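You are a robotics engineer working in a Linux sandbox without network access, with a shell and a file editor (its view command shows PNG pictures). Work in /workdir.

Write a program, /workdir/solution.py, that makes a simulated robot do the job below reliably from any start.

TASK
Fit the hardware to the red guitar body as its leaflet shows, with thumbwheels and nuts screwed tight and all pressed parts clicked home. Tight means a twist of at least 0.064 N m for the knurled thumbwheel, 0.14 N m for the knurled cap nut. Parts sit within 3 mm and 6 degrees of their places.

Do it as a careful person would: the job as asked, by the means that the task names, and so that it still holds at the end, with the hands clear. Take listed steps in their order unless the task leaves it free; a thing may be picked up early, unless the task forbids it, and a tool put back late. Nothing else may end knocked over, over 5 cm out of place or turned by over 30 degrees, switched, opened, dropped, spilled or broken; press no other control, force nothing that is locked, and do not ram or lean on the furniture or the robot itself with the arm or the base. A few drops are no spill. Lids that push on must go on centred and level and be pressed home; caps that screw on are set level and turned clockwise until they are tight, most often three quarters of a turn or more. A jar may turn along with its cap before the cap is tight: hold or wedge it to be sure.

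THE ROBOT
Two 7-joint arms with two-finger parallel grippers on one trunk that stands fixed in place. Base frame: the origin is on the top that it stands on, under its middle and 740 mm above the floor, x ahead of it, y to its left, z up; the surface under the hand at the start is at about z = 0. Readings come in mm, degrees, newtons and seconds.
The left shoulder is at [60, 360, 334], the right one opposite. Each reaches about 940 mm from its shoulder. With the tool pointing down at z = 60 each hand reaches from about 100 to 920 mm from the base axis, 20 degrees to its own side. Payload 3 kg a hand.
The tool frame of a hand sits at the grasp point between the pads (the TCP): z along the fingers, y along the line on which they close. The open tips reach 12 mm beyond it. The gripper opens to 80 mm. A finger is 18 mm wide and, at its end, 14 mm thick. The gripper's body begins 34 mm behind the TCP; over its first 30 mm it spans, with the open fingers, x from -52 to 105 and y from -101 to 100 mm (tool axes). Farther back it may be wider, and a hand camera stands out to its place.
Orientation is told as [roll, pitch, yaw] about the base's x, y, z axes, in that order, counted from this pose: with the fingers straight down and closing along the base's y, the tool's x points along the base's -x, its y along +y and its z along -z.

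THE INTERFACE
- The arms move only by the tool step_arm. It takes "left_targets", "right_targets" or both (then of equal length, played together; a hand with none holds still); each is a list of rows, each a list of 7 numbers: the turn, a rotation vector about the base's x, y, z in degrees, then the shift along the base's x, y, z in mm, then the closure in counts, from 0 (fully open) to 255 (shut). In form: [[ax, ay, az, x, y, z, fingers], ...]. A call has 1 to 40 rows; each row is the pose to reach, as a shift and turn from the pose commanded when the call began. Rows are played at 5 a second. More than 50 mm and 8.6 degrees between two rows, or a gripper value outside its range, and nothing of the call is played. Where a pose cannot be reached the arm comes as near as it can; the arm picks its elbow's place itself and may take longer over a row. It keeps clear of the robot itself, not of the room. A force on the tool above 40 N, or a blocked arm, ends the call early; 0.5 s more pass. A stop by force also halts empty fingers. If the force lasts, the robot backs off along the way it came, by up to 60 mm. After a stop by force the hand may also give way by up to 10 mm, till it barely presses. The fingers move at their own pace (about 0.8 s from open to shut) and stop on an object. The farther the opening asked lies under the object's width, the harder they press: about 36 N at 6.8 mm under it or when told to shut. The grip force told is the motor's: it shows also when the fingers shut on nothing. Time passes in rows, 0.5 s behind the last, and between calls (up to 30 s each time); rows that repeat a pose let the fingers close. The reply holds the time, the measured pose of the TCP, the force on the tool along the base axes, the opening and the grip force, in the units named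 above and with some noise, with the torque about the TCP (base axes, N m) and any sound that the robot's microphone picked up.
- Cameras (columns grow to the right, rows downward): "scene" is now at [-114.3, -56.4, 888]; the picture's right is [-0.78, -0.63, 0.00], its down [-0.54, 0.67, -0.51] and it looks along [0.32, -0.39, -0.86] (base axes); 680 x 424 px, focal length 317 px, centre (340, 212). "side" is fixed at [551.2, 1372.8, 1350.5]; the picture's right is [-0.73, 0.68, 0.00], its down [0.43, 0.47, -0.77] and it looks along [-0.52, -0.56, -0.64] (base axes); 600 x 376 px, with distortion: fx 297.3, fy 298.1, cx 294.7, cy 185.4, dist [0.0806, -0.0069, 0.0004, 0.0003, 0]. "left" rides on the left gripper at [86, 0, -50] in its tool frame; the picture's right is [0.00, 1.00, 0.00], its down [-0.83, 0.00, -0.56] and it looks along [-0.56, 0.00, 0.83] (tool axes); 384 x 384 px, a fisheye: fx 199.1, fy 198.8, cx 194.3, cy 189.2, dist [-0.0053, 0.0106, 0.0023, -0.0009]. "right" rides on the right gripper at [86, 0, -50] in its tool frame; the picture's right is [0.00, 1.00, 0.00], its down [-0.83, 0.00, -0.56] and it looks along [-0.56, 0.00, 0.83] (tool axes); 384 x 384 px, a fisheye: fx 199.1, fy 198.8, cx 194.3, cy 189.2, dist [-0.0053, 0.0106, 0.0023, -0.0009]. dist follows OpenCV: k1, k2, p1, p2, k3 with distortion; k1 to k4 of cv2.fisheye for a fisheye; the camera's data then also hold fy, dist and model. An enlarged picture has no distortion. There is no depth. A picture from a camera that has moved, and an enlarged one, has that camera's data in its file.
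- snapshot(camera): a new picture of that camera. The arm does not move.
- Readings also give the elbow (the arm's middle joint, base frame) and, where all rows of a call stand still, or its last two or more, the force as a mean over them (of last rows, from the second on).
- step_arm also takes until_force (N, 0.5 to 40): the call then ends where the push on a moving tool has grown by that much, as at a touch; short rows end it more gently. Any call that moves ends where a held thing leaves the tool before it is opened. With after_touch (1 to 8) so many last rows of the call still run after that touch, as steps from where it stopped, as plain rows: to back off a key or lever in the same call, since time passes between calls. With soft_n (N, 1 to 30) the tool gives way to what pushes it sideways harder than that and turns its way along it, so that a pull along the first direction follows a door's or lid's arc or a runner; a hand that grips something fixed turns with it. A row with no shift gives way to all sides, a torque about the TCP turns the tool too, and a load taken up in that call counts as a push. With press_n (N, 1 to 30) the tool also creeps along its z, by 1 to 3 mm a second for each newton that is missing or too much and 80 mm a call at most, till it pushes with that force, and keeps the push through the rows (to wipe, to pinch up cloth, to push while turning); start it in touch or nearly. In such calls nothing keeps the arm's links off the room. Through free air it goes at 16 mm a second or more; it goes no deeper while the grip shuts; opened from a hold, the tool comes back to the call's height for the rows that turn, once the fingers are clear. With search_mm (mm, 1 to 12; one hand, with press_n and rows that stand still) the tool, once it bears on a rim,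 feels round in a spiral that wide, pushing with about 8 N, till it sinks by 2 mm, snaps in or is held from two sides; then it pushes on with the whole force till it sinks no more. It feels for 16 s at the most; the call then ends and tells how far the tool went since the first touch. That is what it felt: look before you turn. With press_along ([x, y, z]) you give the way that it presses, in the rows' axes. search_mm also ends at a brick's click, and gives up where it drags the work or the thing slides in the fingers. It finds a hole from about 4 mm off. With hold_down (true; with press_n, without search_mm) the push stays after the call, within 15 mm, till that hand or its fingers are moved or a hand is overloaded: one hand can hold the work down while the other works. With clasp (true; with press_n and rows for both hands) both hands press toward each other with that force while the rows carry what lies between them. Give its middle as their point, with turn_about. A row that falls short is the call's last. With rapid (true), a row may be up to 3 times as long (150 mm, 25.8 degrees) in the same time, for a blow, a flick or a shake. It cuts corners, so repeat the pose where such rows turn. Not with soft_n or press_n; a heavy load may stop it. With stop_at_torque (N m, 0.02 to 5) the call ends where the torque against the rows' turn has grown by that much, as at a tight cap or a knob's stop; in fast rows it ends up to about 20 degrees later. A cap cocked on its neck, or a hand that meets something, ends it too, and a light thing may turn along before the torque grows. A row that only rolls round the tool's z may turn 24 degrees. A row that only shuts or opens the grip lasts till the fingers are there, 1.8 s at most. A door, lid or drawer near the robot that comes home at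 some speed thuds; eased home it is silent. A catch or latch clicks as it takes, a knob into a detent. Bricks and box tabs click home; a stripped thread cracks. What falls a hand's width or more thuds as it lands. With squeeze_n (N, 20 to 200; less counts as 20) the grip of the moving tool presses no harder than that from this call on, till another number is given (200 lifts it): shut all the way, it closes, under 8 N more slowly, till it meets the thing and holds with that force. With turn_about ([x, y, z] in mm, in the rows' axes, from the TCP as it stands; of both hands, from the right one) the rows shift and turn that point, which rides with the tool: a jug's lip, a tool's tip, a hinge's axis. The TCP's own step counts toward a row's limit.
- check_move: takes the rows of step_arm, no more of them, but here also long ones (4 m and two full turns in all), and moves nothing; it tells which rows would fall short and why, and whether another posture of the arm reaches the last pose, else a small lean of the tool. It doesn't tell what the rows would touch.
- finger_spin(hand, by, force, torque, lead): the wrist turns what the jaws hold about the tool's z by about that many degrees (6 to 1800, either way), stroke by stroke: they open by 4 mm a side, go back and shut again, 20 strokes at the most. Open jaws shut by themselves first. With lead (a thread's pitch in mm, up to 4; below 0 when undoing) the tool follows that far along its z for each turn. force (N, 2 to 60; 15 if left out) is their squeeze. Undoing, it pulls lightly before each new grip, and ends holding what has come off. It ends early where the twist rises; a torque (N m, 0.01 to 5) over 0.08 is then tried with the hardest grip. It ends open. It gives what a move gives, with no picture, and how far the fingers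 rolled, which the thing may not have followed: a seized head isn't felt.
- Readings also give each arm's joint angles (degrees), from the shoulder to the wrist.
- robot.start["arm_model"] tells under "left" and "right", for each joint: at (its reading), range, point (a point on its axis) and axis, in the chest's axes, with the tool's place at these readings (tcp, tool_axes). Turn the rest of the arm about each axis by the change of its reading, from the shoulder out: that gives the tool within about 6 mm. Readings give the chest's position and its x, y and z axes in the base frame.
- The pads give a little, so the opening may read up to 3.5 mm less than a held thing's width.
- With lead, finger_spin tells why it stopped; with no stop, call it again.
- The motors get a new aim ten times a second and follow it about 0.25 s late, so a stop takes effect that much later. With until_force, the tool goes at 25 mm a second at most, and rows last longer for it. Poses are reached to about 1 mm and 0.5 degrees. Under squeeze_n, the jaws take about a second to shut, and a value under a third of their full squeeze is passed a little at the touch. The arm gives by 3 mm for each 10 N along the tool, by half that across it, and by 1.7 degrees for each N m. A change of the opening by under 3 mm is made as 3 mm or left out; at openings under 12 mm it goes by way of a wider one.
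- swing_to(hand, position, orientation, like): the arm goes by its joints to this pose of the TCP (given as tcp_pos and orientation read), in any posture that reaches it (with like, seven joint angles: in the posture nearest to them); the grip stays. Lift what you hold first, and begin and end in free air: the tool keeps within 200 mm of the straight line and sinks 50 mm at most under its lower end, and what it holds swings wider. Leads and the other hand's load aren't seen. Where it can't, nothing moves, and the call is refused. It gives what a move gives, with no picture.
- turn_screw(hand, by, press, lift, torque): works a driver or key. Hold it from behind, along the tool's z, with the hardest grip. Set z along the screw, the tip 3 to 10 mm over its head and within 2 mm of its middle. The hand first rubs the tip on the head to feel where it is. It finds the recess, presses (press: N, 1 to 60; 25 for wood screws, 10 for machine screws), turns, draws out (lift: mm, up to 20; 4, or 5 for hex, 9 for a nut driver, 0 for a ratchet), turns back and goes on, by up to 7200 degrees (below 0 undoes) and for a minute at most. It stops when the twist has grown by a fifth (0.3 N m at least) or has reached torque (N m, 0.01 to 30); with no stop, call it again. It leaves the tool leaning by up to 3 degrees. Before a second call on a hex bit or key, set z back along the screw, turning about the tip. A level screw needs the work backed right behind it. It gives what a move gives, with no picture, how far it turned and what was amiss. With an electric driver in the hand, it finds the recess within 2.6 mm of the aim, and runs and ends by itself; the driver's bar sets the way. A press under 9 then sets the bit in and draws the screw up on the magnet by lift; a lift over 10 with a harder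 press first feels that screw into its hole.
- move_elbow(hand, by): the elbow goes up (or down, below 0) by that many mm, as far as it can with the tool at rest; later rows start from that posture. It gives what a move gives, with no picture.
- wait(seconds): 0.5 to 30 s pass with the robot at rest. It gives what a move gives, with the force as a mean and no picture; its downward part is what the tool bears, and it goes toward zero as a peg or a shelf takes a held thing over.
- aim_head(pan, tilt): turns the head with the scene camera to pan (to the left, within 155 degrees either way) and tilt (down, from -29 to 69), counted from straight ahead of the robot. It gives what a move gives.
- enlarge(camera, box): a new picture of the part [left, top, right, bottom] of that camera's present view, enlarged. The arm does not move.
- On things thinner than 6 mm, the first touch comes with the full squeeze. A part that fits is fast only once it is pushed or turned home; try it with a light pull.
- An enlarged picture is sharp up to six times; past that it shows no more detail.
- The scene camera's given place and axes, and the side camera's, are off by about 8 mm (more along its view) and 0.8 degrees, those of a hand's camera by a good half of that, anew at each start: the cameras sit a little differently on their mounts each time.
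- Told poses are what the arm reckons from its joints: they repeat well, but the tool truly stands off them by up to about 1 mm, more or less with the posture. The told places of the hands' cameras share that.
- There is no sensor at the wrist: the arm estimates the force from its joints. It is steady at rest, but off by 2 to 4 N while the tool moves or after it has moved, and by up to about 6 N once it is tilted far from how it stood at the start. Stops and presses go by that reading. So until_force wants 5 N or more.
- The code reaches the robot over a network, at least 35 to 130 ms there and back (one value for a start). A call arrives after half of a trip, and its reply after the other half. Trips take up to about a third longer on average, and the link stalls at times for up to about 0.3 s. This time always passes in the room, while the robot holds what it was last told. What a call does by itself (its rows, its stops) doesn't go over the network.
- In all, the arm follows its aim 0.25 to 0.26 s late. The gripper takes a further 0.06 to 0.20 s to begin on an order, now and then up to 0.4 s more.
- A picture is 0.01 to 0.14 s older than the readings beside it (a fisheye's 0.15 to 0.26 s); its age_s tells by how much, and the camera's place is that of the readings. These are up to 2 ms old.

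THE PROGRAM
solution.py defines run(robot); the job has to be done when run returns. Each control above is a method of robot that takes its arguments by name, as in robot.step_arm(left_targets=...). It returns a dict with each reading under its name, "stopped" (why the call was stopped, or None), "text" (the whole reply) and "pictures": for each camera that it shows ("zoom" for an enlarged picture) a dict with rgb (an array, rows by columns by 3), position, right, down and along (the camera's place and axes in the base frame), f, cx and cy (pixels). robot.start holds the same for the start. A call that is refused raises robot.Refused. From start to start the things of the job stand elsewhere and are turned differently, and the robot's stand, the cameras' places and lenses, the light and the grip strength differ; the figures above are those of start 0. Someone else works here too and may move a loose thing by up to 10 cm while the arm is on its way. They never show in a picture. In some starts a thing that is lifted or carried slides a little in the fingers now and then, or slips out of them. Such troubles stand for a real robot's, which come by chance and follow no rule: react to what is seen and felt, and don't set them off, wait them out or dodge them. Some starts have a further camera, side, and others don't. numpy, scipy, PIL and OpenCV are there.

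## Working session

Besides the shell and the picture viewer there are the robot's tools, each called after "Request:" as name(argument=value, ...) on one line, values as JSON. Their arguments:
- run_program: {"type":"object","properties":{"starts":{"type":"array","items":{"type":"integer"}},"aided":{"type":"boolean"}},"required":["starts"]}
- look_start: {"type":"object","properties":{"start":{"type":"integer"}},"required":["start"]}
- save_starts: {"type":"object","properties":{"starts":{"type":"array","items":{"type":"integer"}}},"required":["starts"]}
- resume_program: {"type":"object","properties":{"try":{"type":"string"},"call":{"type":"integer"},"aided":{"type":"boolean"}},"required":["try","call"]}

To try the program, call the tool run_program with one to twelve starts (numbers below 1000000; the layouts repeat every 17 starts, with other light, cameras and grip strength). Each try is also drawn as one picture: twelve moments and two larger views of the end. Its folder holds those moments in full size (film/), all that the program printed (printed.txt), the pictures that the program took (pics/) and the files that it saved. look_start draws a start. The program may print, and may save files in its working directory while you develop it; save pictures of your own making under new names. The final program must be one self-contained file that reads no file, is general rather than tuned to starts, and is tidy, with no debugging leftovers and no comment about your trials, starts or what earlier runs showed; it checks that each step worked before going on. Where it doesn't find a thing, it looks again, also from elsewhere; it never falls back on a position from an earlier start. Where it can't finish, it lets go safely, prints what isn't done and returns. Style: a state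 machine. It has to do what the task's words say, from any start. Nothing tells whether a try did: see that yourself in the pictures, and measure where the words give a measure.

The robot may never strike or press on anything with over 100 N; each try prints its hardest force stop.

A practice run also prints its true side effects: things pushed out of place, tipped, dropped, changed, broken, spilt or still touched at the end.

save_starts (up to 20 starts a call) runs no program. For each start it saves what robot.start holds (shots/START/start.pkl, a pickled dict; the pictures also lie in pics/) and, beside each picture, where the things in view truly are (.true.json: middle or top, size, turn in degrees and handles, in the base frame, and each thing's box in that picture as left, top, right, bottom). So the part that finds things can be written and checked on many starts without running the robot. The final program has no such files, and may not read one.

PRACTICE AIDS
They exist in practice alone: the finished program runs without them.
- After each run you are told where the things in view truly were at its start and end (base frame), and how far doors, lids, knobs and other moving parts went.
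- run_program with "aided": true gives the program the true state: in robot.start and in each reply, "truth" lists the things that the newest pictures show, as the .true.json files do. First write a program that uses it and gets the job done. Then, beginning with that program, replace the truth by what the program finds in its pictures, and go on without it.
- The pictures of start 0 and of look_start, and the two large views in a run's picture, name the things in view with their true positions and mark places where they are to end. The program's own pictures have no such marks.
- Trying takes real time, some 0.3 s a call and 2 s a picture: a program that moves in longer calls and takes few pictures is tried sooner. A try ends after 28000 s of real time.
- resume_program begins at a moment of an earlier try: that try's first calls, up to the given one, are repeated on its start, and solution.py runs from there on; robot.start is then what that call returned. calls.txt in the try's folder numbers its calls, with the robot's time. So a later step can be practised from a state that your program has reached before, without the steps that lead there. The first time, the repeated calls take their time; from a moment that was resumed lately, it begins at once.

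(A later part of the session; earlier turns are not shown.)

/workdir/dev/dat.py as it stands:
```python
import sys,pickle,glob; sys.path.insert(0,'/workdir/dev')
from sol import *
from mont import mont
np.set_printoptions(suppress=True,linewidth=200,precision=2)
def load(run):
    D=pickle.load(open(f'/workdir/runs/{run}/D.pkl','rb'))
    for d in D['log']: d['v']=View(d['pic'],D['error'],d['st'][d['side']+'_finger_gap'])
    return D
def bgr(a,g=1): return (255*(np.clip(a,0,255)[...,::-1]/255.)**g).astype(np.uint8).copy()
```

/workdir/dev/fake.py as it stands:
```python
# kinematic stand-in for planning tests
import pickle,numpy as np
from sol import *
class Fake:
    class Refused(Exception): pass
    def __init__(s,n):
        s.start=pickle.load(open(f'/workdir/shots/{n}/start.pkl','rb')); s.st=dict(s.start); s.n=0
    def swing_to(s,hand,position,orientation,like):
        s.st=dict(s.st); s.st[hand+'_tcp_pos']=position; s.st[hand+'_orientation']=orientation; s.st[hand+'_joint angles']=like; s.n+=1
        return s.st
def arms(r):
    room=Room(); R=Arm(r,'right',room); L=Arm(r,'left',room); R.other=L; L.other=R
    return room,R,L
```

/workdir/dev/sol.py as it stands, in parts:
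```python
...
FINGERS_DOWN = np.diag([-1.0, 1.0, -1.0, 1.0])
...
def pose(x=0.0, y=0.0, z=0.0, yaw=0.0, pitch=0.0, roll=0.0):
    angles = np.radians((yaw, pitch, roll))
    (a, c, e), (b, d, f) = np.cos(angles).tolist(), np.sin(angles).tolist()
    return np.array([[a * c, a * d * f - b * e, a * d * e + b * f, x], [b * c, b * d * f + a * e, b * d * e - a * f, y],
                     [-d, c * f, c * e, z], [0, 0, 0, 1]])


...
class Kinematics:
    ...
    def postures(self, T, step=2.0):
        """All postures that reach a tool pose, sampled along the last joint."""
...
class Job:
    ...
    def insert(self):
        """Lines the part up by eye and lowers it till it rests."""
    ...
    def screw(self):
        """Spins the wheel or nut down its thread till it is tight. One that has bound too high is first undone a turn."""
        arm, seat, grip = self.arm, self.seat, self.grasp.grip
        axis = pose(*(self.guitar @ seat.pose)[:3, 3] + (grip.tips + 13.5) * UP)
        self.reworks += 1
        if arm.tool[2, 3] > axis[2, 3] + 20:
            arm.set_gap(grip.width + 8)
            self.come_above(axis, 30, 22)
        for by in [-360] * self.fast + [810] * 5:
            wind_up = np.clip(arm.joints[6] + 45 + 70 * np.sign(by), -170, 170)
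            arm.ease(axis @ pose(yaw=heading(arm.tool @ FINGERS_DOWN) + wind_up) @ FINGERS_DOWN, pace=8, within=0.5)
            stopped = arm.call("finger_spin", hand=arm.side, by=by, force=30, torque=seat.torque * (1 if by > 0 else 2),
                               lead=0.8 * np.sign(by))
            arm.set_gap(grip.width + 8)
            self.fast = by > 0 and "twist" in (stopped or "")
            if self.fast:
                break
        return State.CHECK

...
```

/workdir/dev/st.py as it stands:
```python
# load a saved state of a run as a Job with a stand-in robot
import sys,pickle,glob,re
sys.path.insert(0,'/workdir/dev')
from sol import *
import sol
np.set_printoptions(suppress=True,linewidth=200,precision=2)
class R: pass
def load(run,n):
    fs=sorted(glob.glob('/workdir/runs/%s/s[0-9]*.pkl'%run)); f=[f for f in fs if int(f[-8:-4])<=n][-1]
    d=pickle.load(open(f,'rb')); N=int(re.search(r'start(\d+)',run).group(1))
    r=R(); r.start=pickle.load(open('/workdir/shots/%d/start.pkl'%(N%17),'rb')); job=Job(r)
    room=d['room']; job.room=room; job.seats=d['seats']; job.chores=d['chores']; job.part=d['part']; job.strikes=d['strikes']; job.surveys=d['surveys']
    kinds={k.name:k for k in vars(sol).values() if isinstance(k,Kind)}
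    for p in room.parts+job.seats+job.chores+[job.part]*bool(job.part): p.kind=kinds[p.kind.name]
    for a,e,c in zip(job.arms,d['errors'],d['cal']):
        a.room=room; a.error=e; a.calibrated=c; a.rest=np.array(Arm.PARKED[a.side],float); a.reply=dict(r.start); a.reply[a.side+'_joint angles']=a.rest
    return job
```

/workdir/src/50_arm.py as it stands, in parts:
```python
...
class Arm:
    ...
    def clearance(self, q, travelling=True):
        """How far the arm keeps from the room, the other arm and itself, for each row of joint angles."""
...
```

View /workdir/pics/m.png

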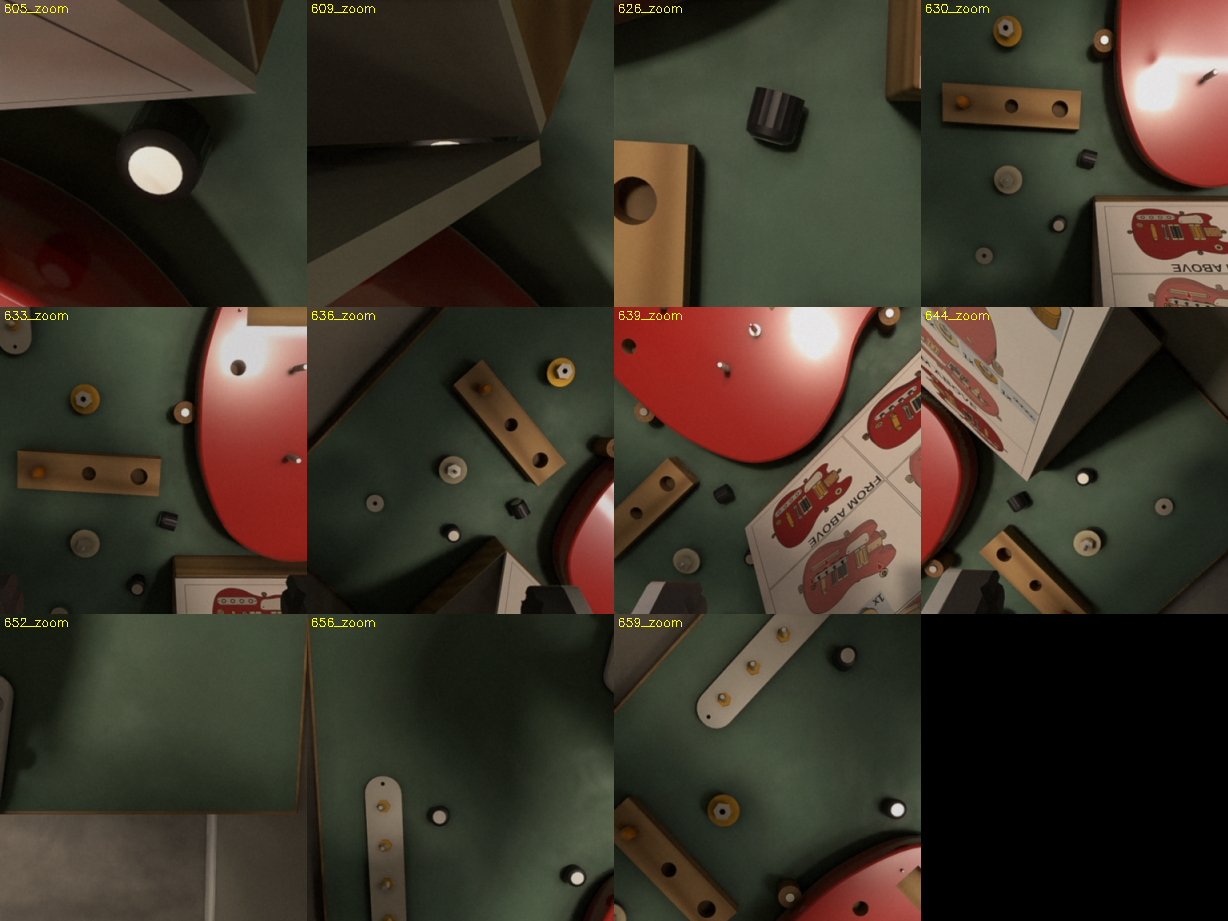

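```bash
cd /workdir; for d in runs/023_start* runs/033_start4[1346]; do echo $d; grep -h "finger_spin" $d/tap.txt | cut -c1-250 | sed 's/force=30 //; s/finger_spin//' | awk '{print}' | cut -c1-230 | head -14; done
```

```text
runs/023_start0
222 333s  by=540 torque=0.1 lead=0.8 -> [416.7, -540.9, 66.8] F[0.7, 0.2, -0.7] gap30.0 q[17, 15, -37, 153, 33, 17, 100] fingers rolled: 540.0 / strokes: 4
231 381s  by=540 torque=0.1 lead=0.8 -> [416.7, -540.9, 67.1] F[-0.3, -0.7, 0.7] gap29.6 q[14, 15, -34, 154, 31, 16, 101] fingers rolled: 540.0 / strokes: 4
236 420s  by=540 torque=0.1 lead=0.8 -> [416.5, -541.0, 67.5] F[1.0, 0.4, 0.3] gap29.6 q[2, 12, -24, 155, 20, 15, 54] fingers rolled: 339.0 / strokes: 4 / stopped: the twist at the wrist rose to the torque asked for
319 548s  by=540 torque=0.1 lead=0.8 -> [342.9, -540.9, 67.6] F[0.3, -0.4, 0.6] gap32.0 q[29, 10, -51, 164, 39, 12, 120] fingers rolled: 540.0 / strokes: 4
335 604s  by=540 torque=0.1 lead=0.8 -> [342.9, -540.7, 69.1] F[0.5, 2.0, 2.2] gap29.6 q[50, 21, -68, 161, 63, 21, 104] fingers rolled: 540.0 / strokes: 4
345 662s  by=540 torque=0.1 lead=0.8 -> [342.4, -540.7, 69.0] F[-0.3, -0.3, 0.9] gap29.6 q[5, 6, -33, 166, 17, 10, -19] fingers rolled: 365.0 / strokes: 5 / stopped: the twist at the wrist rose to the torque asked for
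494 870s  by=540 torque=0.2 lead=0.8 -> [420.4, -586.9, 79.0] F[1.3, -1.0, 1.0] gap26.5 q[23, 19, -48, 149, 40, 23, 119] fingers rolled: 540.0 / strokes: 4
511 926s  by=540 torque=0.2 lead=0.8 -> [420.6, -587.1, 78.5] F[0.0, 0.7, 0.0] gap28.1 q[11, 16, -38, 150, 28, 20, 69] fingers rolled: 540.0 / strokes: 4
521 973s  by=540 torque=0.2 lead=0.8 -> [420.4, -587.4, 79.0] F[-0.5, 1.3, 0.8] gap28.1 q[9, 15, -36, 150, 29, 20, 68] fingers rolled: 540.0 / strokes: 4
531 1021s  by=540 torque=0.2 lead=0.8 -> [421.0, -586.4, 80.2] F[0.9, 1.3, 1.8] gap27.3 q[10, 15, -37, 150, 28, 20, 68] fingers rolled: 540.0 / strokes: 4
538 1039s  by=540 torque=0.2 lead=0.8 -> [421.4, -586.6, 79.7] F[-0.6, 0.3, 1.1] gap26.5 q[16, 17, -42, 149, 32, 21, 94] fingers rolled: 11.0 / strokes: 2 / stopped: the twist at the wrist rose to the torque asked for
620 1170s  by=540 torque=0.2 lead=0.8 -> [338.6, -586.7, 79.7] F[0.8, 0.0, 0.8] gap28.1 q[6, 6, -41, 162, 17, 14, 34] fingers rolled: 540.0 / strokes: 4
630 1218s  by=540 torque=0.2 lead=0.8 -> [338.9, -586.9, 79.9] F[-0.5, 0.6, 1.5] gap27.3 q[7, 6, -42, 162, 16, 15, 35] fingers rolled: 540.0 / strokes: 5
640 1267s  by=540 torque=0.2 lead=0.8 -> [338.7, -586.8, 79.8] F[0.0, 1.1, 0.6] gap26.5 q[7, 6, -42, 162, 18, 14, 35] fingers rolled: 540.0 / strokes: 5
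runs/023_start3
198 283s  by=540 torque=0.1 lead=0.8 -> [418.0, -439.3, 67.1] F[-0.4, -0.2, -0.6] gap31.9 q[25, 10, -31, 160, 24, 12, 60] fingers rolled: 540.0 / strokes: 4
207 329s  by=540 torque=0.1 lead=0.8 -> [417.4, -441.4, 67.6] F[-1.5, 0.1, -0.1] gap29.4 q[22, 10, -30, 160, 23, 13, 60] fingers rolled: 540.0 / strokes: 4
217 373s  by=540 torque=0.1 lead=0.8 -> [417.4, -441.3, 67.4] F[-0.2, 0.1, 0.4] gap29.7 q[12, 9, -21, 160, 18, 12, 22] fingers rolled: 356.0 / strokes: 4 / stopped: the twist at the wrist rose to the torque asked for
600 930s  by=540 torque=0.2 lead=0.8 -> [421.9, -487.1, 78.7] F[-1.3, 0.8, 1.4] gap26.3 q[2, 8, -19, 158, 10, 14, -25] fingers rolled: 540.0 / strokes: 5
610 977s  by=540 torque=0.2 lead=0.8 -> [421.3, -487.1, 77.9] F[-1.6, 0.2, -0.4] gap26.3 q[1, 8, -18, 158, 9, 15, -25] fingers rolled: 540.0 / strokes: 5
620 1024s  by=540 torque=0.2 lead=0.8 -> [421.8, -487.3, 78.1] F[-0.4, 1.2, -1.3] gap26.3 q[2, 8, -19, 158, 10, 15, -24] fingers rolled: 540.0 / strokes: 5
630 1070s  by=540 torque=0.2 lead=0.8 -> [421.6, -487.1, 78.4] F[0.7, 0.2, -1.5] gap26.3 q[3, 8, -20, 159, 12, 14, -26] fingers rolled: 540.0 / strokes: 5
639 1089s  by=540 torque=0.2 lead=0.8 -> [421.3, -487.1, 79.6] F[-1.1, 0.8, -0.7] gap26.3 q[5, 8, -22, 158, 11, 15, -14] fingers rolled: 2.0 / strokes: 2 / stopped: the twist at the wrist rose to the torque asked for
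723 1216s  by=540 torque=0.2 lead=0.8 -> [339.2, -487.0, 77.6] F[0.1, -0.2, -0.9] gap28.0 q[1, -1, -26, 172, -1, 9, -8] fingers rolled: 540.0 / strokes: 5
743 1240s  by=540 torque=0.2 lead=0.8 -> [339.3, -487.5, 79.4] F[2.6, 0.5, 0.5] gap16.5 q[12, -2, -39, 172, -8, 9, 93] stopped: the force on the tool passed its limit at 42 N (the readings are from after the stop)
760 1269s  by=540 torque=0.2 lead=0.8 -> [338.8, -487.5, 80.7] F[-3.0, 1.7, 0.9] gap16.2 q[26, -3, -54, 172, -12, 10, -34] stopped: the force on the tool passed its limit at 40 N (the readings are from after the stop)
780 1292s  by=540 torque=0.2 lead=0.8 -> [338.8, -486.7, 78.8] F[-2.0, -0.7, 2.0] gap16.2 q[17, -2, -44, 172, -6, 9, 8] stopped: the force on the tool passed its limit at 40 N (the readings are from after the stop)
795 1344s  by=540 torque=0.2 lead=0.8 -> [339.4, -487.2, 80.7] F[-0.7, 1.3, -1.5] gap26.3 q[-2, -2, -24, 172, -6, 9, 8] fingers rolled: 540.0 / strokes: 5
815 1402s  by=540 torque=0.2 lead=0.8 -> [339.6, -487.4, 82.7] F[-0.3, 0.4, -0.2] gap26.3 q[2, -2, -28, 172, -5, 9, 7] fingers rolled: 540.0 / strokes: 5
runs/023_start5
233 333s  by=540 torque=0.1 lead=0.8 -> [416.9, -340.1, 67.3] F[-0.2, -1.7, -0.4] gap30.9 q[37, 8, -29, 162, 20, 12, 79] fingers rolled: 540.0 / strokes: 4
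243 380s  by=540 torque=0.1 lead=0.8 -> [416.9, -340.7, 67.3] F[0.0, -2.7, -1.8] gap30.6 q[36, 8, -28, 162, 22, 11, 77] fingers rolled: 540.0 / strokes: 4
246 417s  by=540 torque=0.1 lead=0.8 -> [417.1, -341.2, 66.3] F[0.6, -0.5, -1.0] gap29.7 q[27, 8, -20, 163, 15, 10, 42] fingers rolled: 373.0 / strokes: 4 / stopped: the twist at the wrist rose to the torque asked for
655 974s  by=540 torque=0.2 lead=0.8 -> [421.0, -386.8, 78.6] F[0.3, -1.7, -0.2] gap27.6 q[37, 6, -37, 162, 18, 13, 118] fingers rolled: 540.0 / strokes: 4
673 1033s  by=540 torque=0.2 lead=0.8 -> [420.9, -386.7, 78.5] F[-0.1, -0.1, -0.1] gap28.2 q[8, 5, -12, 163, 3, 12, 100] fingers rolled: 540.0 / strokes: 4
678 1075s  by=540 torque=0.2 lead=0.8 -> [421.1, -386.0, 77.7] F[0.3, -2.5, -0.8] gap28.2 q[11, 5, -14, 162, 5, 13, 99] fingers rolled: 540.0 / strokes: 4
683 1118s  by=540 torque=0.2 lead=0.8 -> [421.0, -386.6, 78.1] F[0.5, -1.4, -2.2] gap28.1 q[12, 5, -15, 162, 4, 13, 100] fingers rolled: 540.0 / strokes: 4
688 1142s  by=540 torque=0.2 lead=0.8 -> [420.7, -386.9, 79.2] F[0.8, -1.2, 0.7] gap27.4 q[-6, 5, 2, 163, 0, 12, -44] fingers rolled: 22.0 / strokes: 2 / stopped: the twist at the wrist rose to the torque asked for
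runs/023_start7
199 306s  by=540 torque=0.1 lead=0.8 -> [417.7, -442.1, 67.4] F[0.6, 0.9, 2.1] gap30.9 q[22, 10, -30, 160, 23, 13, 60] fingers rolled: 540.0 / strokes: 4
204 349s  by=540 torque=0.1 lead=0.8 -> [417.8, -441.5, 67.1] F[1.5, 0.5, -0.4] gap30.9 q[21, 10, -28, 160, 24, 12, 60] fingers rolled: 540.0 / strokes: 4
213 394s  by=540 torque=0.1 lead=0.8 -> [418.3, -442.5, 67.3] F[0.2, -0.6, 1.8] gap29.6 q[12, 9, -21, 161, 17, 12, 14] fingers rolled: 367.0 / strokes: 4 / stopped: the twist at the wrist rose to the torque asked for
300 506s  by=540 torque=0.1 lead=0.8 -> [343.6, -440.3, 69.5] F[-2.1, 1.0, 4.8] gap18.9 q[-110, -6, 106, 171, 39, 10, 24] stopped: the force on the tool passed its limit at 40 N (the readings are from after the stop)
319 532s  by=540 torque=0.1 lead=0.8 -> [344.6, -441.3, 69.9] F[-2.1, 0.7, 4.0] gap18.6 q[-100, -21, 103, 167, 69, 22, 92] stopped: the force on the tool passed its limit at 40 N (the readings are from after the stop)
328 552s  by=540 torque=0.1 lead=0.8 -> [344.6, -441.8, 69.2] F[1.3, 2.6, 0.5] gap18.7 q[-119, -3, 111, 173, 26, 7, -30] stopped: the force on the tool passed its limit at 40 N (the readings are from after the stop)
348 588s  by=540 torque=0.1 lead=0.8 -> [344.3, -441.5, 69.0] F[-0.3, 0.2, 5.1] gap18.7 q[-113, -5, 108, 171, 36, 9, -57] stopped: the force on the tool passed its limit at 40 N (the readings are from after the stop)
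351 595s  by=540 torque=0.1 lead=0.8 -> [345.2, -441.7, 69.1] F[0.2, 2.5, 2.5] gap18.7 q[-113, -6, 108, 171, 36, 9, -44] stopped: the force on the tool passed its limit at 40 N (the readings are from after the stop)
356 638s  by=540 torque=0.1 lead=0.8 -> [344.2, -441.5, 67.5] F[-0.7, 0.2, 0.7] gap30.9 q[-111, -10, 111, 170, 52, 11, -54] fingers rolled: 540.0 / strokes: 5
365 685s  by=540 torque=0.1 lead=0.8 -> [344.0, -441.5, 68.1] F[2.4, -1.0, 1.0] gap29.6 q[-103, -18, 105, 167, 67, 19, -22] fingers rolled: 442.0 / strokes: 5 / stopped: the twist at the wrist rose to the torque asked for
runs/033_start41
521 817s  by=810 torque=0.1 lead=0.8 -> [416.8, -441.6, 66.8] F[-1.4, -1.2, -0.3] gap32.0 q[8, 8, -18, 161, 13, 11, -12] fingers rolled: 810.0 / strokes: 6
526 872s  by=810 torque=0.1 lead=0.8 -> [417.0, -441.5, 66.2] F[-1.9, -0.4, -0.1] gap31.7 q[-6, 8, -6, 161, 4, 11, -46] fingers rolled: 650.0 / strokes: 6 / stopped: the twist at the wrist rose to the torque asked for
929 1610s  by=810 torque=0.1 lead=0.8 -> [343.5, -441.2, 69.6] F[-3.7, -1.0, 6.3] gap18.7 q[-113, -4, 107, 172, 33, 8, -55] stopped: the force on the tool passed its limit at 53 N (the readings are from after the stop)
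936 1622s  by=810 torque=0.1 lead=0.8 -> [343.6, -440.9, 70.4] F[1.9, -1.2, -7.0] gap19.1 q[-121, 0, 105, 174, 0, 6, -92] fingers rolled: 0.0 / strokes: 3 / stopped: the arm has no room for the strokes
941 1640s  by=810 torque=0.1 lead=0.8 -> [343.7, -441.1, 70.4] F[-9.2, 0.7, 15.1] gap18.7 q[-104, 1, 86, 173, -6, 8, -148] fingers rolled: 24.0 / strokes: 4 / stopped: the arm has no room for the strokes
948 1652s  by=810 torque=0.1 lead=0.8 -> [343.2, -441.0, 69.7] F[-3.4, 1.9, 7.9] gap18.7 q[-82, 1, 65, 174, -5, 6, -100] fingers rolled: 16.0 / strokes: 3 / stopped: the arm has no room for the strokes
953 1678s  by=810 torque=0.1 lead=0.8 -> [343.7, -442.6, 69.1] F[-6.3, 0.3, 7.6] gap18.7 q[-72, 1, 54, 173, -4, 7, -116] fingers rolled: 114.0 / strokes: 5 / stopped: the arm has no room for the strokes
runs/033_start43
571 792s  by=810 torque=0.1 lead=0.8 -> [417.0, -440.6, 66.4] F[1.3, -1.5, -0.9] gap31.9 q[6, 8, -16, 161, 10, 12, -19] fingers rolled: 810.0 / strokes: 6
580 850s  by=810 torque=0.1 lead=0.8 -> [417.2, -440.5, 66.3] F[0.9, -2.4, -0.1] gap29.4 q[-3, 8, -8, 161, 6, 11, -30] fingers rolled: 621.0 / strokes: 6 / stopped: the twist at the wrist rose to the torque asked for
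627 929s  by=810 torque=0.1 lead=0.8 -> [347.9, -441.7, 75.3] F[0.7, -4.1, -0.2] gap6.5 q[-116, 5, 91, 172, -32, 10, -157] stopped: the force on the tool passed its limit at 40 N (the readings are from after the stop)
632 954s  by=810 torque=0.1 lead=0.8 -> [342.9, -439.8, 69.1] F[-2.2, -1.9, 6.0] gap20.1 q[-74, 1, 58, 174, -3, 7, -119] stopped: the force on the tool passed its limit at 51 N (the readings are from after the stop)
637 1019s  by=810 torque=0.1 lead=0.8 -> [344.1, -440.9, 68.4] F[0.1, -2.8, -0.4] gap32.5 q[-34, 1, 18, 173, 3, 6, -66] fingers rolled: 532.0 / strokes: 8
644 1076s  by=810 torque=0.1 lead=0.8 -> [343.4, -441.0, 66.5] F[1.0, -3.8, -0.7] gap29.8 q[-14, 1, -3, 173, -6, 6, 56] fingers rolled: 714.0 / strokes: 6 / stopped: the twist at the wrist rose to the torque asked for
733 1223s  by=810 torque=0.2 lead=0.8 -> [421.1, -486.7, 77.7] F[2.5, -3.7, 1.2] gap28.2 q[5, 8, -22, 159, 13, 14, -33] fingers rolled: 810.0 / strokes: 6
738 1282s  by=810 torque=0.2 lead=0.8 -> [421.4, -486.6, 77.4] F[-0.4, -2.4, 0.4] gap27.6 q[6, 8, -22, 159, 12, 13, -23] fingers rolled: 810.0 / strokes: 6
743 1328s  by=810 torque=0.2 lead=0.8 -> [421.2, -486.8, 78.7] F[1.9, -1.5, 0.2] gap27.6 q[14, 8, -30, 158, 16, 15, 39] fingers rolled: 569.0 / strokes: 5 / stopped: the twist at the wrist rose to the torque asked for
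791 1435s  by=810 torque=0.2 lead=0.8 -> [339.2, -486.7, 78.9] F[0.4, -2.6, -1.0] gap28.2 q[-25, -1, 1, 172, 5, 9, -19] fingers rolled: 810.0 / strokes: 6
801 1498s  by=810 torque=0.2 lead=0.8 -> [339.6, -486.6, 77.6] F[0.7, -1.4, -0.4] gap28.2 q[-17, -1, -8, 172, -5, 9, -17] fingers rolled: 810.0 / strokes: 6
811 1547s  by=810 torque=0.2 lead=0.8 -> [338.7, -486.6, 78.8] F[1.3, -2.8, -2.0] gap27.3 q[-17, -1, -8, 172, -2, 8, 21] fingers rolled: 532.0 / strokes: 5 / stopped: the twist at the wrist rose to the torque asked for
runs/033_start44
846 1292s  by=810 torque=0.1 lead=0.8 -> [416.8, -340.5, 65.6] F[-0.5, 1.7, 1.1] gap30.0 q[17, 8, -12, 163, 8, 10, -30] fingers rolled: 810.0 / strokes: 6
851 1339s  by=810 torque=0.1 lead=0.8 -> [417.0, -340.4, 66.8] F[-0.1, 1.8, 1.3] gap29.7 q[48, 10, -37, 161, 30, 12, 75] fingers rolled: 586.0 / strokes: 5 / stopped: the twist at the wrist rose to the torque asked for
runs/033_start46
551 801s  by=810 torque=0.1 lead=0.8 -> [417.3, -140.9, 66.4] F[-0.9, 0.7, -1.0] gap31.9 q[42, 13, -8, 152, 8, 16, -9] fingers rolled: 810.0 / strokes: 6
556 855s  by=810 torque=0.1 lead=0.8 -> [417.0, -141.3, 66.2] F[1.2, 1.6, -1.2] gap31.6 q[30, 13, 2, 152, -1, 15, -28] fingers rolled: 621.0 / strokes: 6 / stopped: the twist at the wrist rose to the torque asked for
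675 1048s  by=810 torque=0.1 lead=0.8 -> [342.8, -141.8, 66.2] F[-0.4, 2.5, -1.0] gap32.1 q[48, 7, -8, 162, 7, 11, -30] fingers rolled: 810.0 / strokes: 6
682 1103s  by=810 torque=0.1 lead=0.8 -> [342.7, -141.5, 66.6] F[0.0, 1.2, -1.3] gap31.6 q[58, 8, -17, 163, 10, 10, -17] fingers rolled: 625.0 / strokes: 6 / stopped: the twist at the wrist rose to the torque asked for
772 1259s  by=810 torque=0.2 lead=0.8 -> [421.9, -186.5, 76.8] F[1.5, 0.1, -1.3] gap28.1 q[46, 10, -18, 155, 10, 16, -29] fingers rolled: 810.0 / strokes: 6
777 1317s  by=810 torque=0.2 lead=0.8 -> [421.3, -187.0, 76.8] F[0.1, 0.3, -2.1] gap28.1 q[40, 10, -13, 156, 8, 14, -24] fingers rolled: 810.0 / strokes: 6
782 1362s  by=810 torque=0.2 lead=0.8 -> [421.3, -187.3, 77.6] F[-0.7, 1.1, -0.4] gap28.3 q[52, 10, -23, 155, 14, 16, 61] fingers rolled: 576.0 / strokes: 5 / stopped: the twist at the wrist rose to the torque asked for
833 1472s  by=810 torque=0.2 lead=0.8 -> [339.3, -186.9, 76.3] F[1.4, 0.5, -2.4] gap27.9 q[19, 2, 12, 168, -2, 12, -12] fingers rolled: 810.0 / strokes: 6
838 1529s  by=810 torque=0.2 lead=0.8 -> [339.3, -187.4, 75.8] F[0.0, 0.3, -1.0] gap26.5 q[13, 2, 18, 168, -2, 9, -25] fingers rolled: 810.0 / strokes: 6
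847 1577s  by=810 torque=0.2 lead=0.8 -> [339.2, -187.0, 77.1] F[1.2, 0.9, -1.1] gap26.5 q[16, 2, 14, 168, -5, 9, 41] fingers rolled: 536.0 / strokes: 5 / stopped: the twist at the wrist rose to the torque asked for
```

```bash
cd /workdir; cat > /tmp/a.py <<'E'
import sys; sys.path.insert(0,'/workdir/dev')
from st import *
job=load('033_start44',858); a=job.right; K=a.kinematics
for p in ((343,-341,67),(343,-441,67),(339,-387,78),(288,-363,75)):
    print(p, np.hypot(p[0]-60,p[1]+360))
    Q=np.vstack([K.postures(pose(*p,yaw=y)@FINGERS_DOWN,3) for y in (0,180)])
    Q=Q[Q[:,4]>0]
    Q=Q[np.argsort(Q[:,4])]
    c=a.clearance(Q,False); last=-99
    for b in (-1,1):
      last=-99
      for q,f in zip(Q,c):
        if q[4]>last+9 and q[1]*b>0: print('   ',q.round(),'%.0f'%f); last=q[4]
E
python3 /tmp/a.py; grep -n "swing_to\|step_arm" runs/023_start5/tap.txt | awk -F'q\\[' '{split($2,a,","); if (a[5]+0>115 || a[5]+0<-115) print}' | cut -c1-200 | head -30
```

```text
(343, -341, 67) 283.6370920736567
    [-87.  -8. 106. 172.  52.  10. -32.] 43
    [-82. -14. 104. 170.  65.  15. -41.] 50
    [-77. -23. 102. 168.  75.  24. -47.] 50
    [-63. -76. 102. 168.  99.  73. -50.] -95
    [ 132.  -29. -115.  154.  115.  -29. -104.] 91
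    [ 139.  -24. -123.  152.  124.  -25. -113.] 95
    [ 148.  -21. -133.  149.  135.  -22. -125.] 101
    [ 156.  -19. -144.  147.  146.  -20. -137.] 105
    [ 93.   8. -74. 172.  52.  10. -32.] 43
    [ 98.  14. -76. 170.  65.  15. -41.] 52
    [103.  23. -78. 168.  75.  24. -47.] 50
    [117.  76. -78. 168.  99.  73. -50.] -95
    [ -48.   29.   65.  154.  115.  -29. -104.] 91
    [ -41.   24.   57.  152.  124.  -25. -113.] 95
    [ -32.   21.   47.  149.  135.  -22. -125.] 101
    [ -24.   19.   36.  147.  146.  -20. -137.] 105
    [-15.  18.  25. 146. 157. -19.  31.] 108
(343, -441, 67) 294.3637205907005
    [-120.   -5.  115.  172.   36.    8.  -41.] 45
    [-113.   -8.  112.  170.   49.   10.  -50.] 49
    [-106.  -14.  108.  168.   62.   15.  -59.] 54
    [-101.  -21.  105.  167.   71.   22.  -65.] 58
    [-92. -43. 101. 165.  85.  42. -71.] 46
    [-87. -67. 101. 165.  95.  65. 109.] -4
    [ 112.  -31. -115.  151.  114.  -31.   55.] 96
    [ 119.  -26. -123.  149.  124.  -26. -134.] 100
    [ 128.  -22. -134.  147.  136.  -23.   34.] 105
    [ 137.  -20. -145.  145.  147.  -21.   22.] 109
    [ 146.  -19. -156.  144.  157.  -20. -170.] 112
    [ 60.   5. -65. 172.  36.   8. -41.] 48
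    [ 67.   8. -68. 170.  49.  10. -50.] 52
    [ 74.  14. -72. 168.  62.  15. -59.] 57
    [ 79.  21. -75. 167.  71.  22. -65.] 60
    [ 88.  43. -79. 165.  85.  42. -71.] 46
    [ 93.  67. -79. 165.  95.  65. 109.] -4
    [-68.  31.  65. 151. 114. -31.  55.] 96
    [ -61.   26.   57.  149.  124.  -26. -134.] 100
    [-52.  22.  46. 147. 136. -23.  34.] 105
    [-43.  20.  35. 145. 147. -21.  22.] 109
    [ -34.   19.   24.  144.  157.  -20. -170.] 112
(339, -387, 78) 280.30340704315387
    [-76. -16.  89. 171.  61.  18. -47.] 40
    [-77. -23.  93. 170.  71.  25. -53.] 47
    [-75. -45.  96. 169.  85.  45. -59.] -25
    [-71. -73.  99. 169.  95.  71. -59.] -87
    [ 118.  -29. -111.  154.  117.  -30. -116.] 90
    [ 125.  -24. -118.  152.  126.  -26. -125.] 95
    [ 133.  -20. -129.  150.  138.  -23. -137.] 100
    [ 143.  -17. -140.  148.  149.  -21.   31.] 104
    [ 153.  -16. -153.  147.  159.  -20.   19.] 106
    [104.  16. -91. 171.  61.  18. -47.] 40
    [103.  23. -87. 170.  71.  25. -53.] 47
    [105.  45. -84. 169.  85.  45. -59.] -25
    [109.  73. -81. 169.  95.  71. -59.] -87
    [ -62.   29.   69.  154.  117.  -30. -116.] 90
    [-55.  24.  62. 152. 126. -26.  55.] 95
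    [ -47.   20.   51.  150.  138.  -23. -137.] 100
    [ -37.   17.   40.  148.  149.  -21. -149.] 104
    [ -27.   16.   27.  147.  159.  -20. -161.] 105
(288, -363, 75) 228.01973598791838
    [113. -28. -99. 166. 106. -29. -95.] 53
    [ 119.  -21. -104.  164.  116.  -23.   76.] 57
    [ 126.  -16. -112.  162.  127.  -19.   64.] 64
    [ 134.  -14. -122.  160.  138.  -17.   52.] 73
    [ 143.  -12. -134.  158.  148.  -16.   40.] 82
    [ 153.  -11. -147.  156.  157.  -16. -152.] 54
    [-67.  28.  81. 166. 106. -29. -95.] 53
    [-61.  21.  76. 164. 116. -23.  76.] 57
    [-54.  16.  68. 162. 127. -19.  64.] 64
    [-46.  14.  58. 160. 138. -17.  52.] 73
    [-37.  12.  46. 158. 148. -16.  40.] 82
    [ -27.   11.   33.  156.  157.  -16. -152.] 54
279:256 431s swing_to like=[-7.4, -18.6, 22.5, 170.5, -159.9, -21.9, 19.0] -> [218.1, -288.1, 140.1] F[-0.4, -0.6, -0.4] gap69.7 q[-10, -19, 24, 171, -157, -22, 15] 
281:258 433s step_arm right=1x[0, 0, 0, 0, 0, 0, 255] -> [218.3, -288.0, 140.0] F[-0.4, -0.6, -0.3] gap0.0 q[-10, -19, 24, 171, -157, -22, 15] 
284:261 436s step_arm right=3x[-0.2, 0.1, 0.1, -0.1, -0.8, -89.0, 255.0] -> [217.6, -288.1, 111.8] F[-1.1, -1.4, -0.7] gap0.0 q[-11, -12, 25, 171, -157, -14, 14] 
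287:263 437s step_arm right=1x[0, 0, 0, 0, 0, 0, 255] -> [217.6, -288.0, 111.8] F[-1.1, -1.4, -0.8] gap0.0 q[-11, -12, 25, 171, -157, -14, 14] 
288:264 438s step_arm right=1x[0.0, 0.0, 0.0, 0.0, 0.0, 28.2, 255.0] -> [217.1, -288.1, 140.0] F[-0.2, 0.2, -2.5] gap0.0 q[-11, -19, 24, 171, -157, -22, 15] 
290:265 440s step_arm right=1x[0, 0, 0, 0, 0, 0, 0] -> [217.1, -288.1, 139.7] F[0.1, -0.2, -1.4] gap79.8 q[-11, -19, 25, 171, -157, -22, 15] 
308:281 463s swing_to like=[49.7, -28.7, -23.2, 166.2, 117.5, 5.7, 38.7] -> [393.5, -219.2, 221.7] F[-1.1, -0.9, -1.3] gap79.8 q[50, -28, -23, 166, 118, 6, 39] 
309:282 465s swing_to like=[48.3, -18.3, -20.3, 171.5, 160.4, -24.2, 49.0] -> [209.7, -316.6, 139.9] F[-0.3, -1.2, 0.3] gap79.8 q[50, -18, -21, 172, 159, -24, 51] 
311:284 468s step_arm right=1x[0, 0, 0, 0, 0, 0, 166] -> [209.9, -316.6, 140.0] F[-0.8, -1.6, -0.2] gap27.8 q[50, -18, -21, 172, 159, -24, 50] 
314:287 470s step_arm right=4x[0.2, -0.1, 0.0, 0.8, 0.1, -90.3, 166.0] -> [209.9, -316.6, 109.9] F[1.6, -1.8, -0.2] gap27.8 q[51, -10, -23, 172, 160, -16, 50] 
317:289 472s step_arm right=1x[0, 0, 0, 0, 0, 0, 166] -> [209.9, -316.7, 110.1] F[1.7, -1.7, -0.3] gap27.8 q[51, -10, -23, 172, 160, -16, 50] 
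318:290 472s step_arm right=1x[0.0, 0.0, 0.0, 0.0, 0.0, 29.9, 166.0] -> [209.8, -316.7, 140.1] F[-0.7, -0.9, -1.4] gap27.8 q[50, -19, -22, 172, 160, -24, 50] 
320:291 474s step_arm right=1x[0, 0, 0, 0, 0, 0, 0] -> [210.0, -316.5, 139.9] F[-0.9, -0.9, -1.2] gap80.0 q[50, -19, -22, 172, 160, -24, 50] 
339:308 500s swing_to like=[51.9, -5.9, -5.5, 164.4, 158.5, -29.2, 67.0] -> [218.2, -285.4, 140.1] F[-0.6, -0.9, -1.3] gap80.0 q[54, -6, -7, 165, 158, -29, 68] 
341:310 503s step_arm right=1x[0, 0, 0, 0, 0, 0, 255] -> [218.4, -285.4, 140.0] F[-0.6, -1.0, -1.2] gap0.0 q[54, -6, -7, 165, 158, -29, 68] 
344:313 505s step_arm right=3x[0.0, 0.2, -0.1, 0.2, -0.2, -87.7, 255.0] -> [218.7, -286.5, 51.9] F[-0.7, -1.3, -1.1] gap0.0 q[62, 15, -8, 164, 144, -11, 92] 
348:316 507s step_arm right=1x[0.1, -0.2, 0.2, -0.7, 0.1, -5.9, 255.0] -> [217.9, -285.7, 47.0] F[-0.2, -0.3, -0.5] gap0.0 q[65, 16, -10, 164, 143, -10, 93] 
350:318 509s step_arm right=1x[0.1, -0.2, 0.2, 0.4, -0.1, -0.3, 255.0] -> [218.7, -286.7, 46.6] F[0.2, 0.2, 0.0] gap0.0 q[67, 16, -12, 165, 142, -9, 94] 
352:320 511s step_arm right=1x[-0.4, 0.0, -0.4, -0.7, 0.6, -0.1, 255.0] -> [217.4, -285.9, 46.0] F[-1.0, 0.1, -0.3] gap0.0 q[68, 16, -12, 164, 143, -9, 94] 
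354:322 513s step_arm right=1x[0.1, 0.2, 0.3, 0.8, -0.2, 0.5, 255.0] -> [218.5, -285.1, 46.5] F[-0.8, -0.7, 0.5] gap0.0 q[66, 16, -11, 164, 143, -10, 93] 
355:323 514s step_arm right=3x[-0.1, -0.1, -0.3, -0.4, -0.9, -30.0, 255.0] until_force=10 -> [218.3, -285.9, 16.3] F[0.3, -1.4, 0.6] gap0.0 q[73, 24, -16, 162, 143, -3, 96] 
357:325 517s step_arm right=5x[0.0, 0.0, 0.0, -6.0, -22.2, -0.0, 255.0] until_force=12 -> [211.8, -308.5, 16.9] F[1.7, 0.5, -1.1] gap0.0 q[78, 24, -22, 166, 142, 1, 98] 
358:326 518s step_arm right=1x[0.0, 0.0, 0.0, 0.5, 1.9, 0.0, 255.0] -> [212.7, -306.6, 16.8] F[0.6, -0.4, -1.5] gap0.0 q[78, 24, -22, 166, 141, 1, 98] 
359:327 519s step_arm right=5x[0.0, 0.0, 0.0, 0.0, 0.0, 123.2, 255.0] -> [212.9, -306.8, 139.5] F[0.4, -1.9, -0.3] gap0.0 q[56, -9, -12, 168, 155, -29, 69] 
361:328 521s step_arm right=1x[0, 0, 0, 0, 0, 0, 0] -> [213.0, -306.7, 139.3] F[0.4, -2.0, -0.1] gap80.0 q[56, -8, -12, 168, 155, -29, 68] 
381:346 549s swing_to like=[-14.5, -17.7, 20.4, 170.3, -159.6, -22.6, -164.0] -> [223.6, -310.2, 139.9] F[-0.5, -1.3, -1.4] gap80.0 q[-10, -17, 17, 170, -162, -22, -160] 
383:348 551s step_arm right=1x[0, 0, 0, 0, 0, 0, 255] -> [223.9, -310.2, 139.8] F[-0.5, -1.6, -1.2] gap0.0 q[-10, -17, 17, 170, -162, -22, -160] 
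386:351 554s step_arm right=3x[-0.1, 0.2, -0.1, 0.1, -0.1, -89.4, 255.0] -> [223.8, -309.9, 108.8] F[1.0, -0.8, 0.3] gap0.0 q[-10, -9, 17, 170, -162, -14, -161] 
389:353 555s step_arm right=1x[0, 0, 0, 0, 0, 0, 255] -> [223.7, -309.9, 108.8] F[1.0, -0.9, 0.2] gap0.0 q[-10, -9, 17, 170, -162, -14, -161] 
390:354 556s step_arm right=2x[0.0, 0.0, 0.0, 0.0, 0.0, 31.2, 255.0] -> [223.7, -310.0, 140.5] F[0.1, -0.2, -0.5] gap0.0 q[-10, -17, 17, 170, -163, -22, -160] 
```

```bash
cd /workdir; cat dev/t16.py | head -60; ls dev/rooms; cat dev/par2.sh; cat dev/drawp.py | head -40
```

```text
# the planner over whole layouts, in the leaflet's order
import sys,time; sys.path.insert(0,"/workdir/dev")
from dat import *
from fake import *
from drawp import top
import sol
cv2.setNumThreads(1); np.set_printoptions(precision=0)
def load_room(n):
    raw=pickle.load(open('dev/rooms/%d.raw'%n,'rb')); r=Fake(n); room,R,L=arms(r); K={k.name:k for k in vars(sol).values() if isinstance(k,Kind)}
    room.guitar=raw['G']; room.clutter=raw['clutter']; room.parts=[Part(K[k],T,s) for k,T,s in raw['parts']]
    for A in(R,L): A.rest=np.array(A.PARKED[A.side],float); A.swing(A.rest)
    R.swing(R.plan(room.guitar@pose(30,-60,100)@FINGERS_DOWN)[0])
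    for p in room.parts: p.pose[2,3]=p.kind.rest
    return room,R,L
def describe(room,p,g):
    nm=p.kind.name.split()[-1]; xy='(%d,%d)'%tuple(p.pose[:2,3])
    if g is None: return 'NONE %s %s'%(nm,xy)
    b='' if g.push is not None else ' b%.1f'%max(bite(g.grip,inverse(g.grip.frame@pose(yaw=t))@g.tool) for t in([0] if p.kind.symmetry else [heading(g.tool@FINGERS_DOWN)]))
    b+=' g%d'%g.gap if g.grip is None or g.gap>g.grip.width+12 else ''
    return '%s%s %s%s c%d t%d cl%.1f%s'%(nm,xy,g.arm.side[0],'' if g.square else ('-drag%d' if g.drag else '-push%d')%np.linalg.norm(g.push) if g.push is not None else '-relay',g.cost,180-lean(g.tool),Relief(room,p.pose[:3,3],p).clearance((p.pose@g.tool)[None],g.gap,p)[0],b)
if __name__=='__main__':
  for n in map(int,sys.argv[1:]):
    room,R,L=load_room(n); rng=np.random.default_rng(0); t0=time.time(); out=[]; k=0
    for seat in leaflet():
        for it in range(4):
            opts=[(Approach((R,L),room,p,rng).choose(),p) for p in room.parts if p.kind is seat.kind and not p.fitted]
            if not opts: out.append('missing '+seat.kind.name); p=None; break
            g,p=min(opts,key=lambda o:o[0].cost if o[0] else 1e9); d=describe(room,p,g)
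            if g is None or g.cost>560 or g.push is not None: cv2.imwrite('pics/hard_%02d_%d.png'%(n,k),top(room,p,g,label='%d %s'%(n,d))); k+=1
            if g is None or not g.square or g.cost>300: out.append(d)
            if g is None or g.push is None: break
            p.pose=p.pose@pose(*g.push*(1-3*(not g.drag)/np.linalg.norm(g.push)))
        if p: p.pose=room.guitar@seat.pose; p.fitted=True
    print(n,'%.0fs'%(time.time()-t0),'; '.join(out),flush=True)
0.pkl
0.raw
1.pkl
1.raw
10.pkl
10.raw
11.pkl
11.raw
12.pkl
12.raw
13.pkl
13.raw
14.pkl
14.raw
15.pkl
15.raw
16.pkl
16.raw
2.pkl
2.raw
3.pkl
3.raw
4.pkl
4.raw
5.pkl
5.raw
6.pkl
6.raw
7.pkl
7.raw
8.pkl
8.raw
9.pkl
9.raw
#!/bin/bash
# par2.sh script items...: splits the items over two cores
export OMP_NUM_THREADS=1 OPENBLAS_NUM_THREADS=1
s=$1; shift; a=(); b=(); i=0; for x in "$@"; do if ((i++%2)); then b+=($x); else a+=($x); fi; done
python3 $s ${a[@]} > /tmp/o1 2>&1 & python3 $s ${b[@]} > /tmp/o2 2>&1; wait; cat /tmp/o1 /tmp/o2 | sort -n -s
# top view of a part's surroundings with the hand
import sys; sys.path.insert(0,'/workdir/dev')
from sol import *
def top(room,part,g=None,half=170,s=1.2,label=''):
    c=part.pose[:2,3]; n=int(2*half*s); im=np.full((n,n,3),255,np.uint8)
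    def px(P): P=np.atleast_2d(P); return np.round(np.c_[(c[1]-P[:,1])*s+n/2,(c[0]-P[:,0])*s+n/2]).astype(np.int32)
    g0=np.stack(np.meshgrid(c[0]-(np.arange(n)-n/2)/s,c[1]-(np.arange(n)-n/2)/s,indexing='ij'),-1)
    for z,col in((160,(235,235,235)),(60,(200,200,200)),(20,(170,170,170))): im[room.distance(np.dstack([g0,np.full((n,n),z)]))<0]=col
    im[room.from_feet(g0)<0]=(255,220,200)
    for S in room.solids(part): cv2.polylines(im,[px(S)],True,(0,0,200) if S[:,2].max()>45 else (0,130,0),1,cv2.LINE_AA)
    cv2.fillPoly(im,[px(carry(part.pose,at_height(part.kind.body.outline(2)[0],0)))],(0,200,255))
    if g is not None:
        for sh in ([0] if g.push is None else [0,1]):
            T=part.pose@(pose(*sh*g.push) if sh else np.eye(4))@g.tool
            B=hand_boxes(g.gap)
            for k,(lo,hi) in enumerate(B):
                if k in(0,3,5,6,7): cv2.polylines(im,[cv2.convexHull(px(carry(T,box_skin(np.r_[lo[:2],max(lo[2],hi[2]-10)],hi,300))))],True,(200,0,0) if not sh else (200,0,200),1,cv2.LINE_AA)
    cv2.putText(im,label,(3,14),0,0.42,(0,0,0),1,cv2.LINE_AA); return im
```

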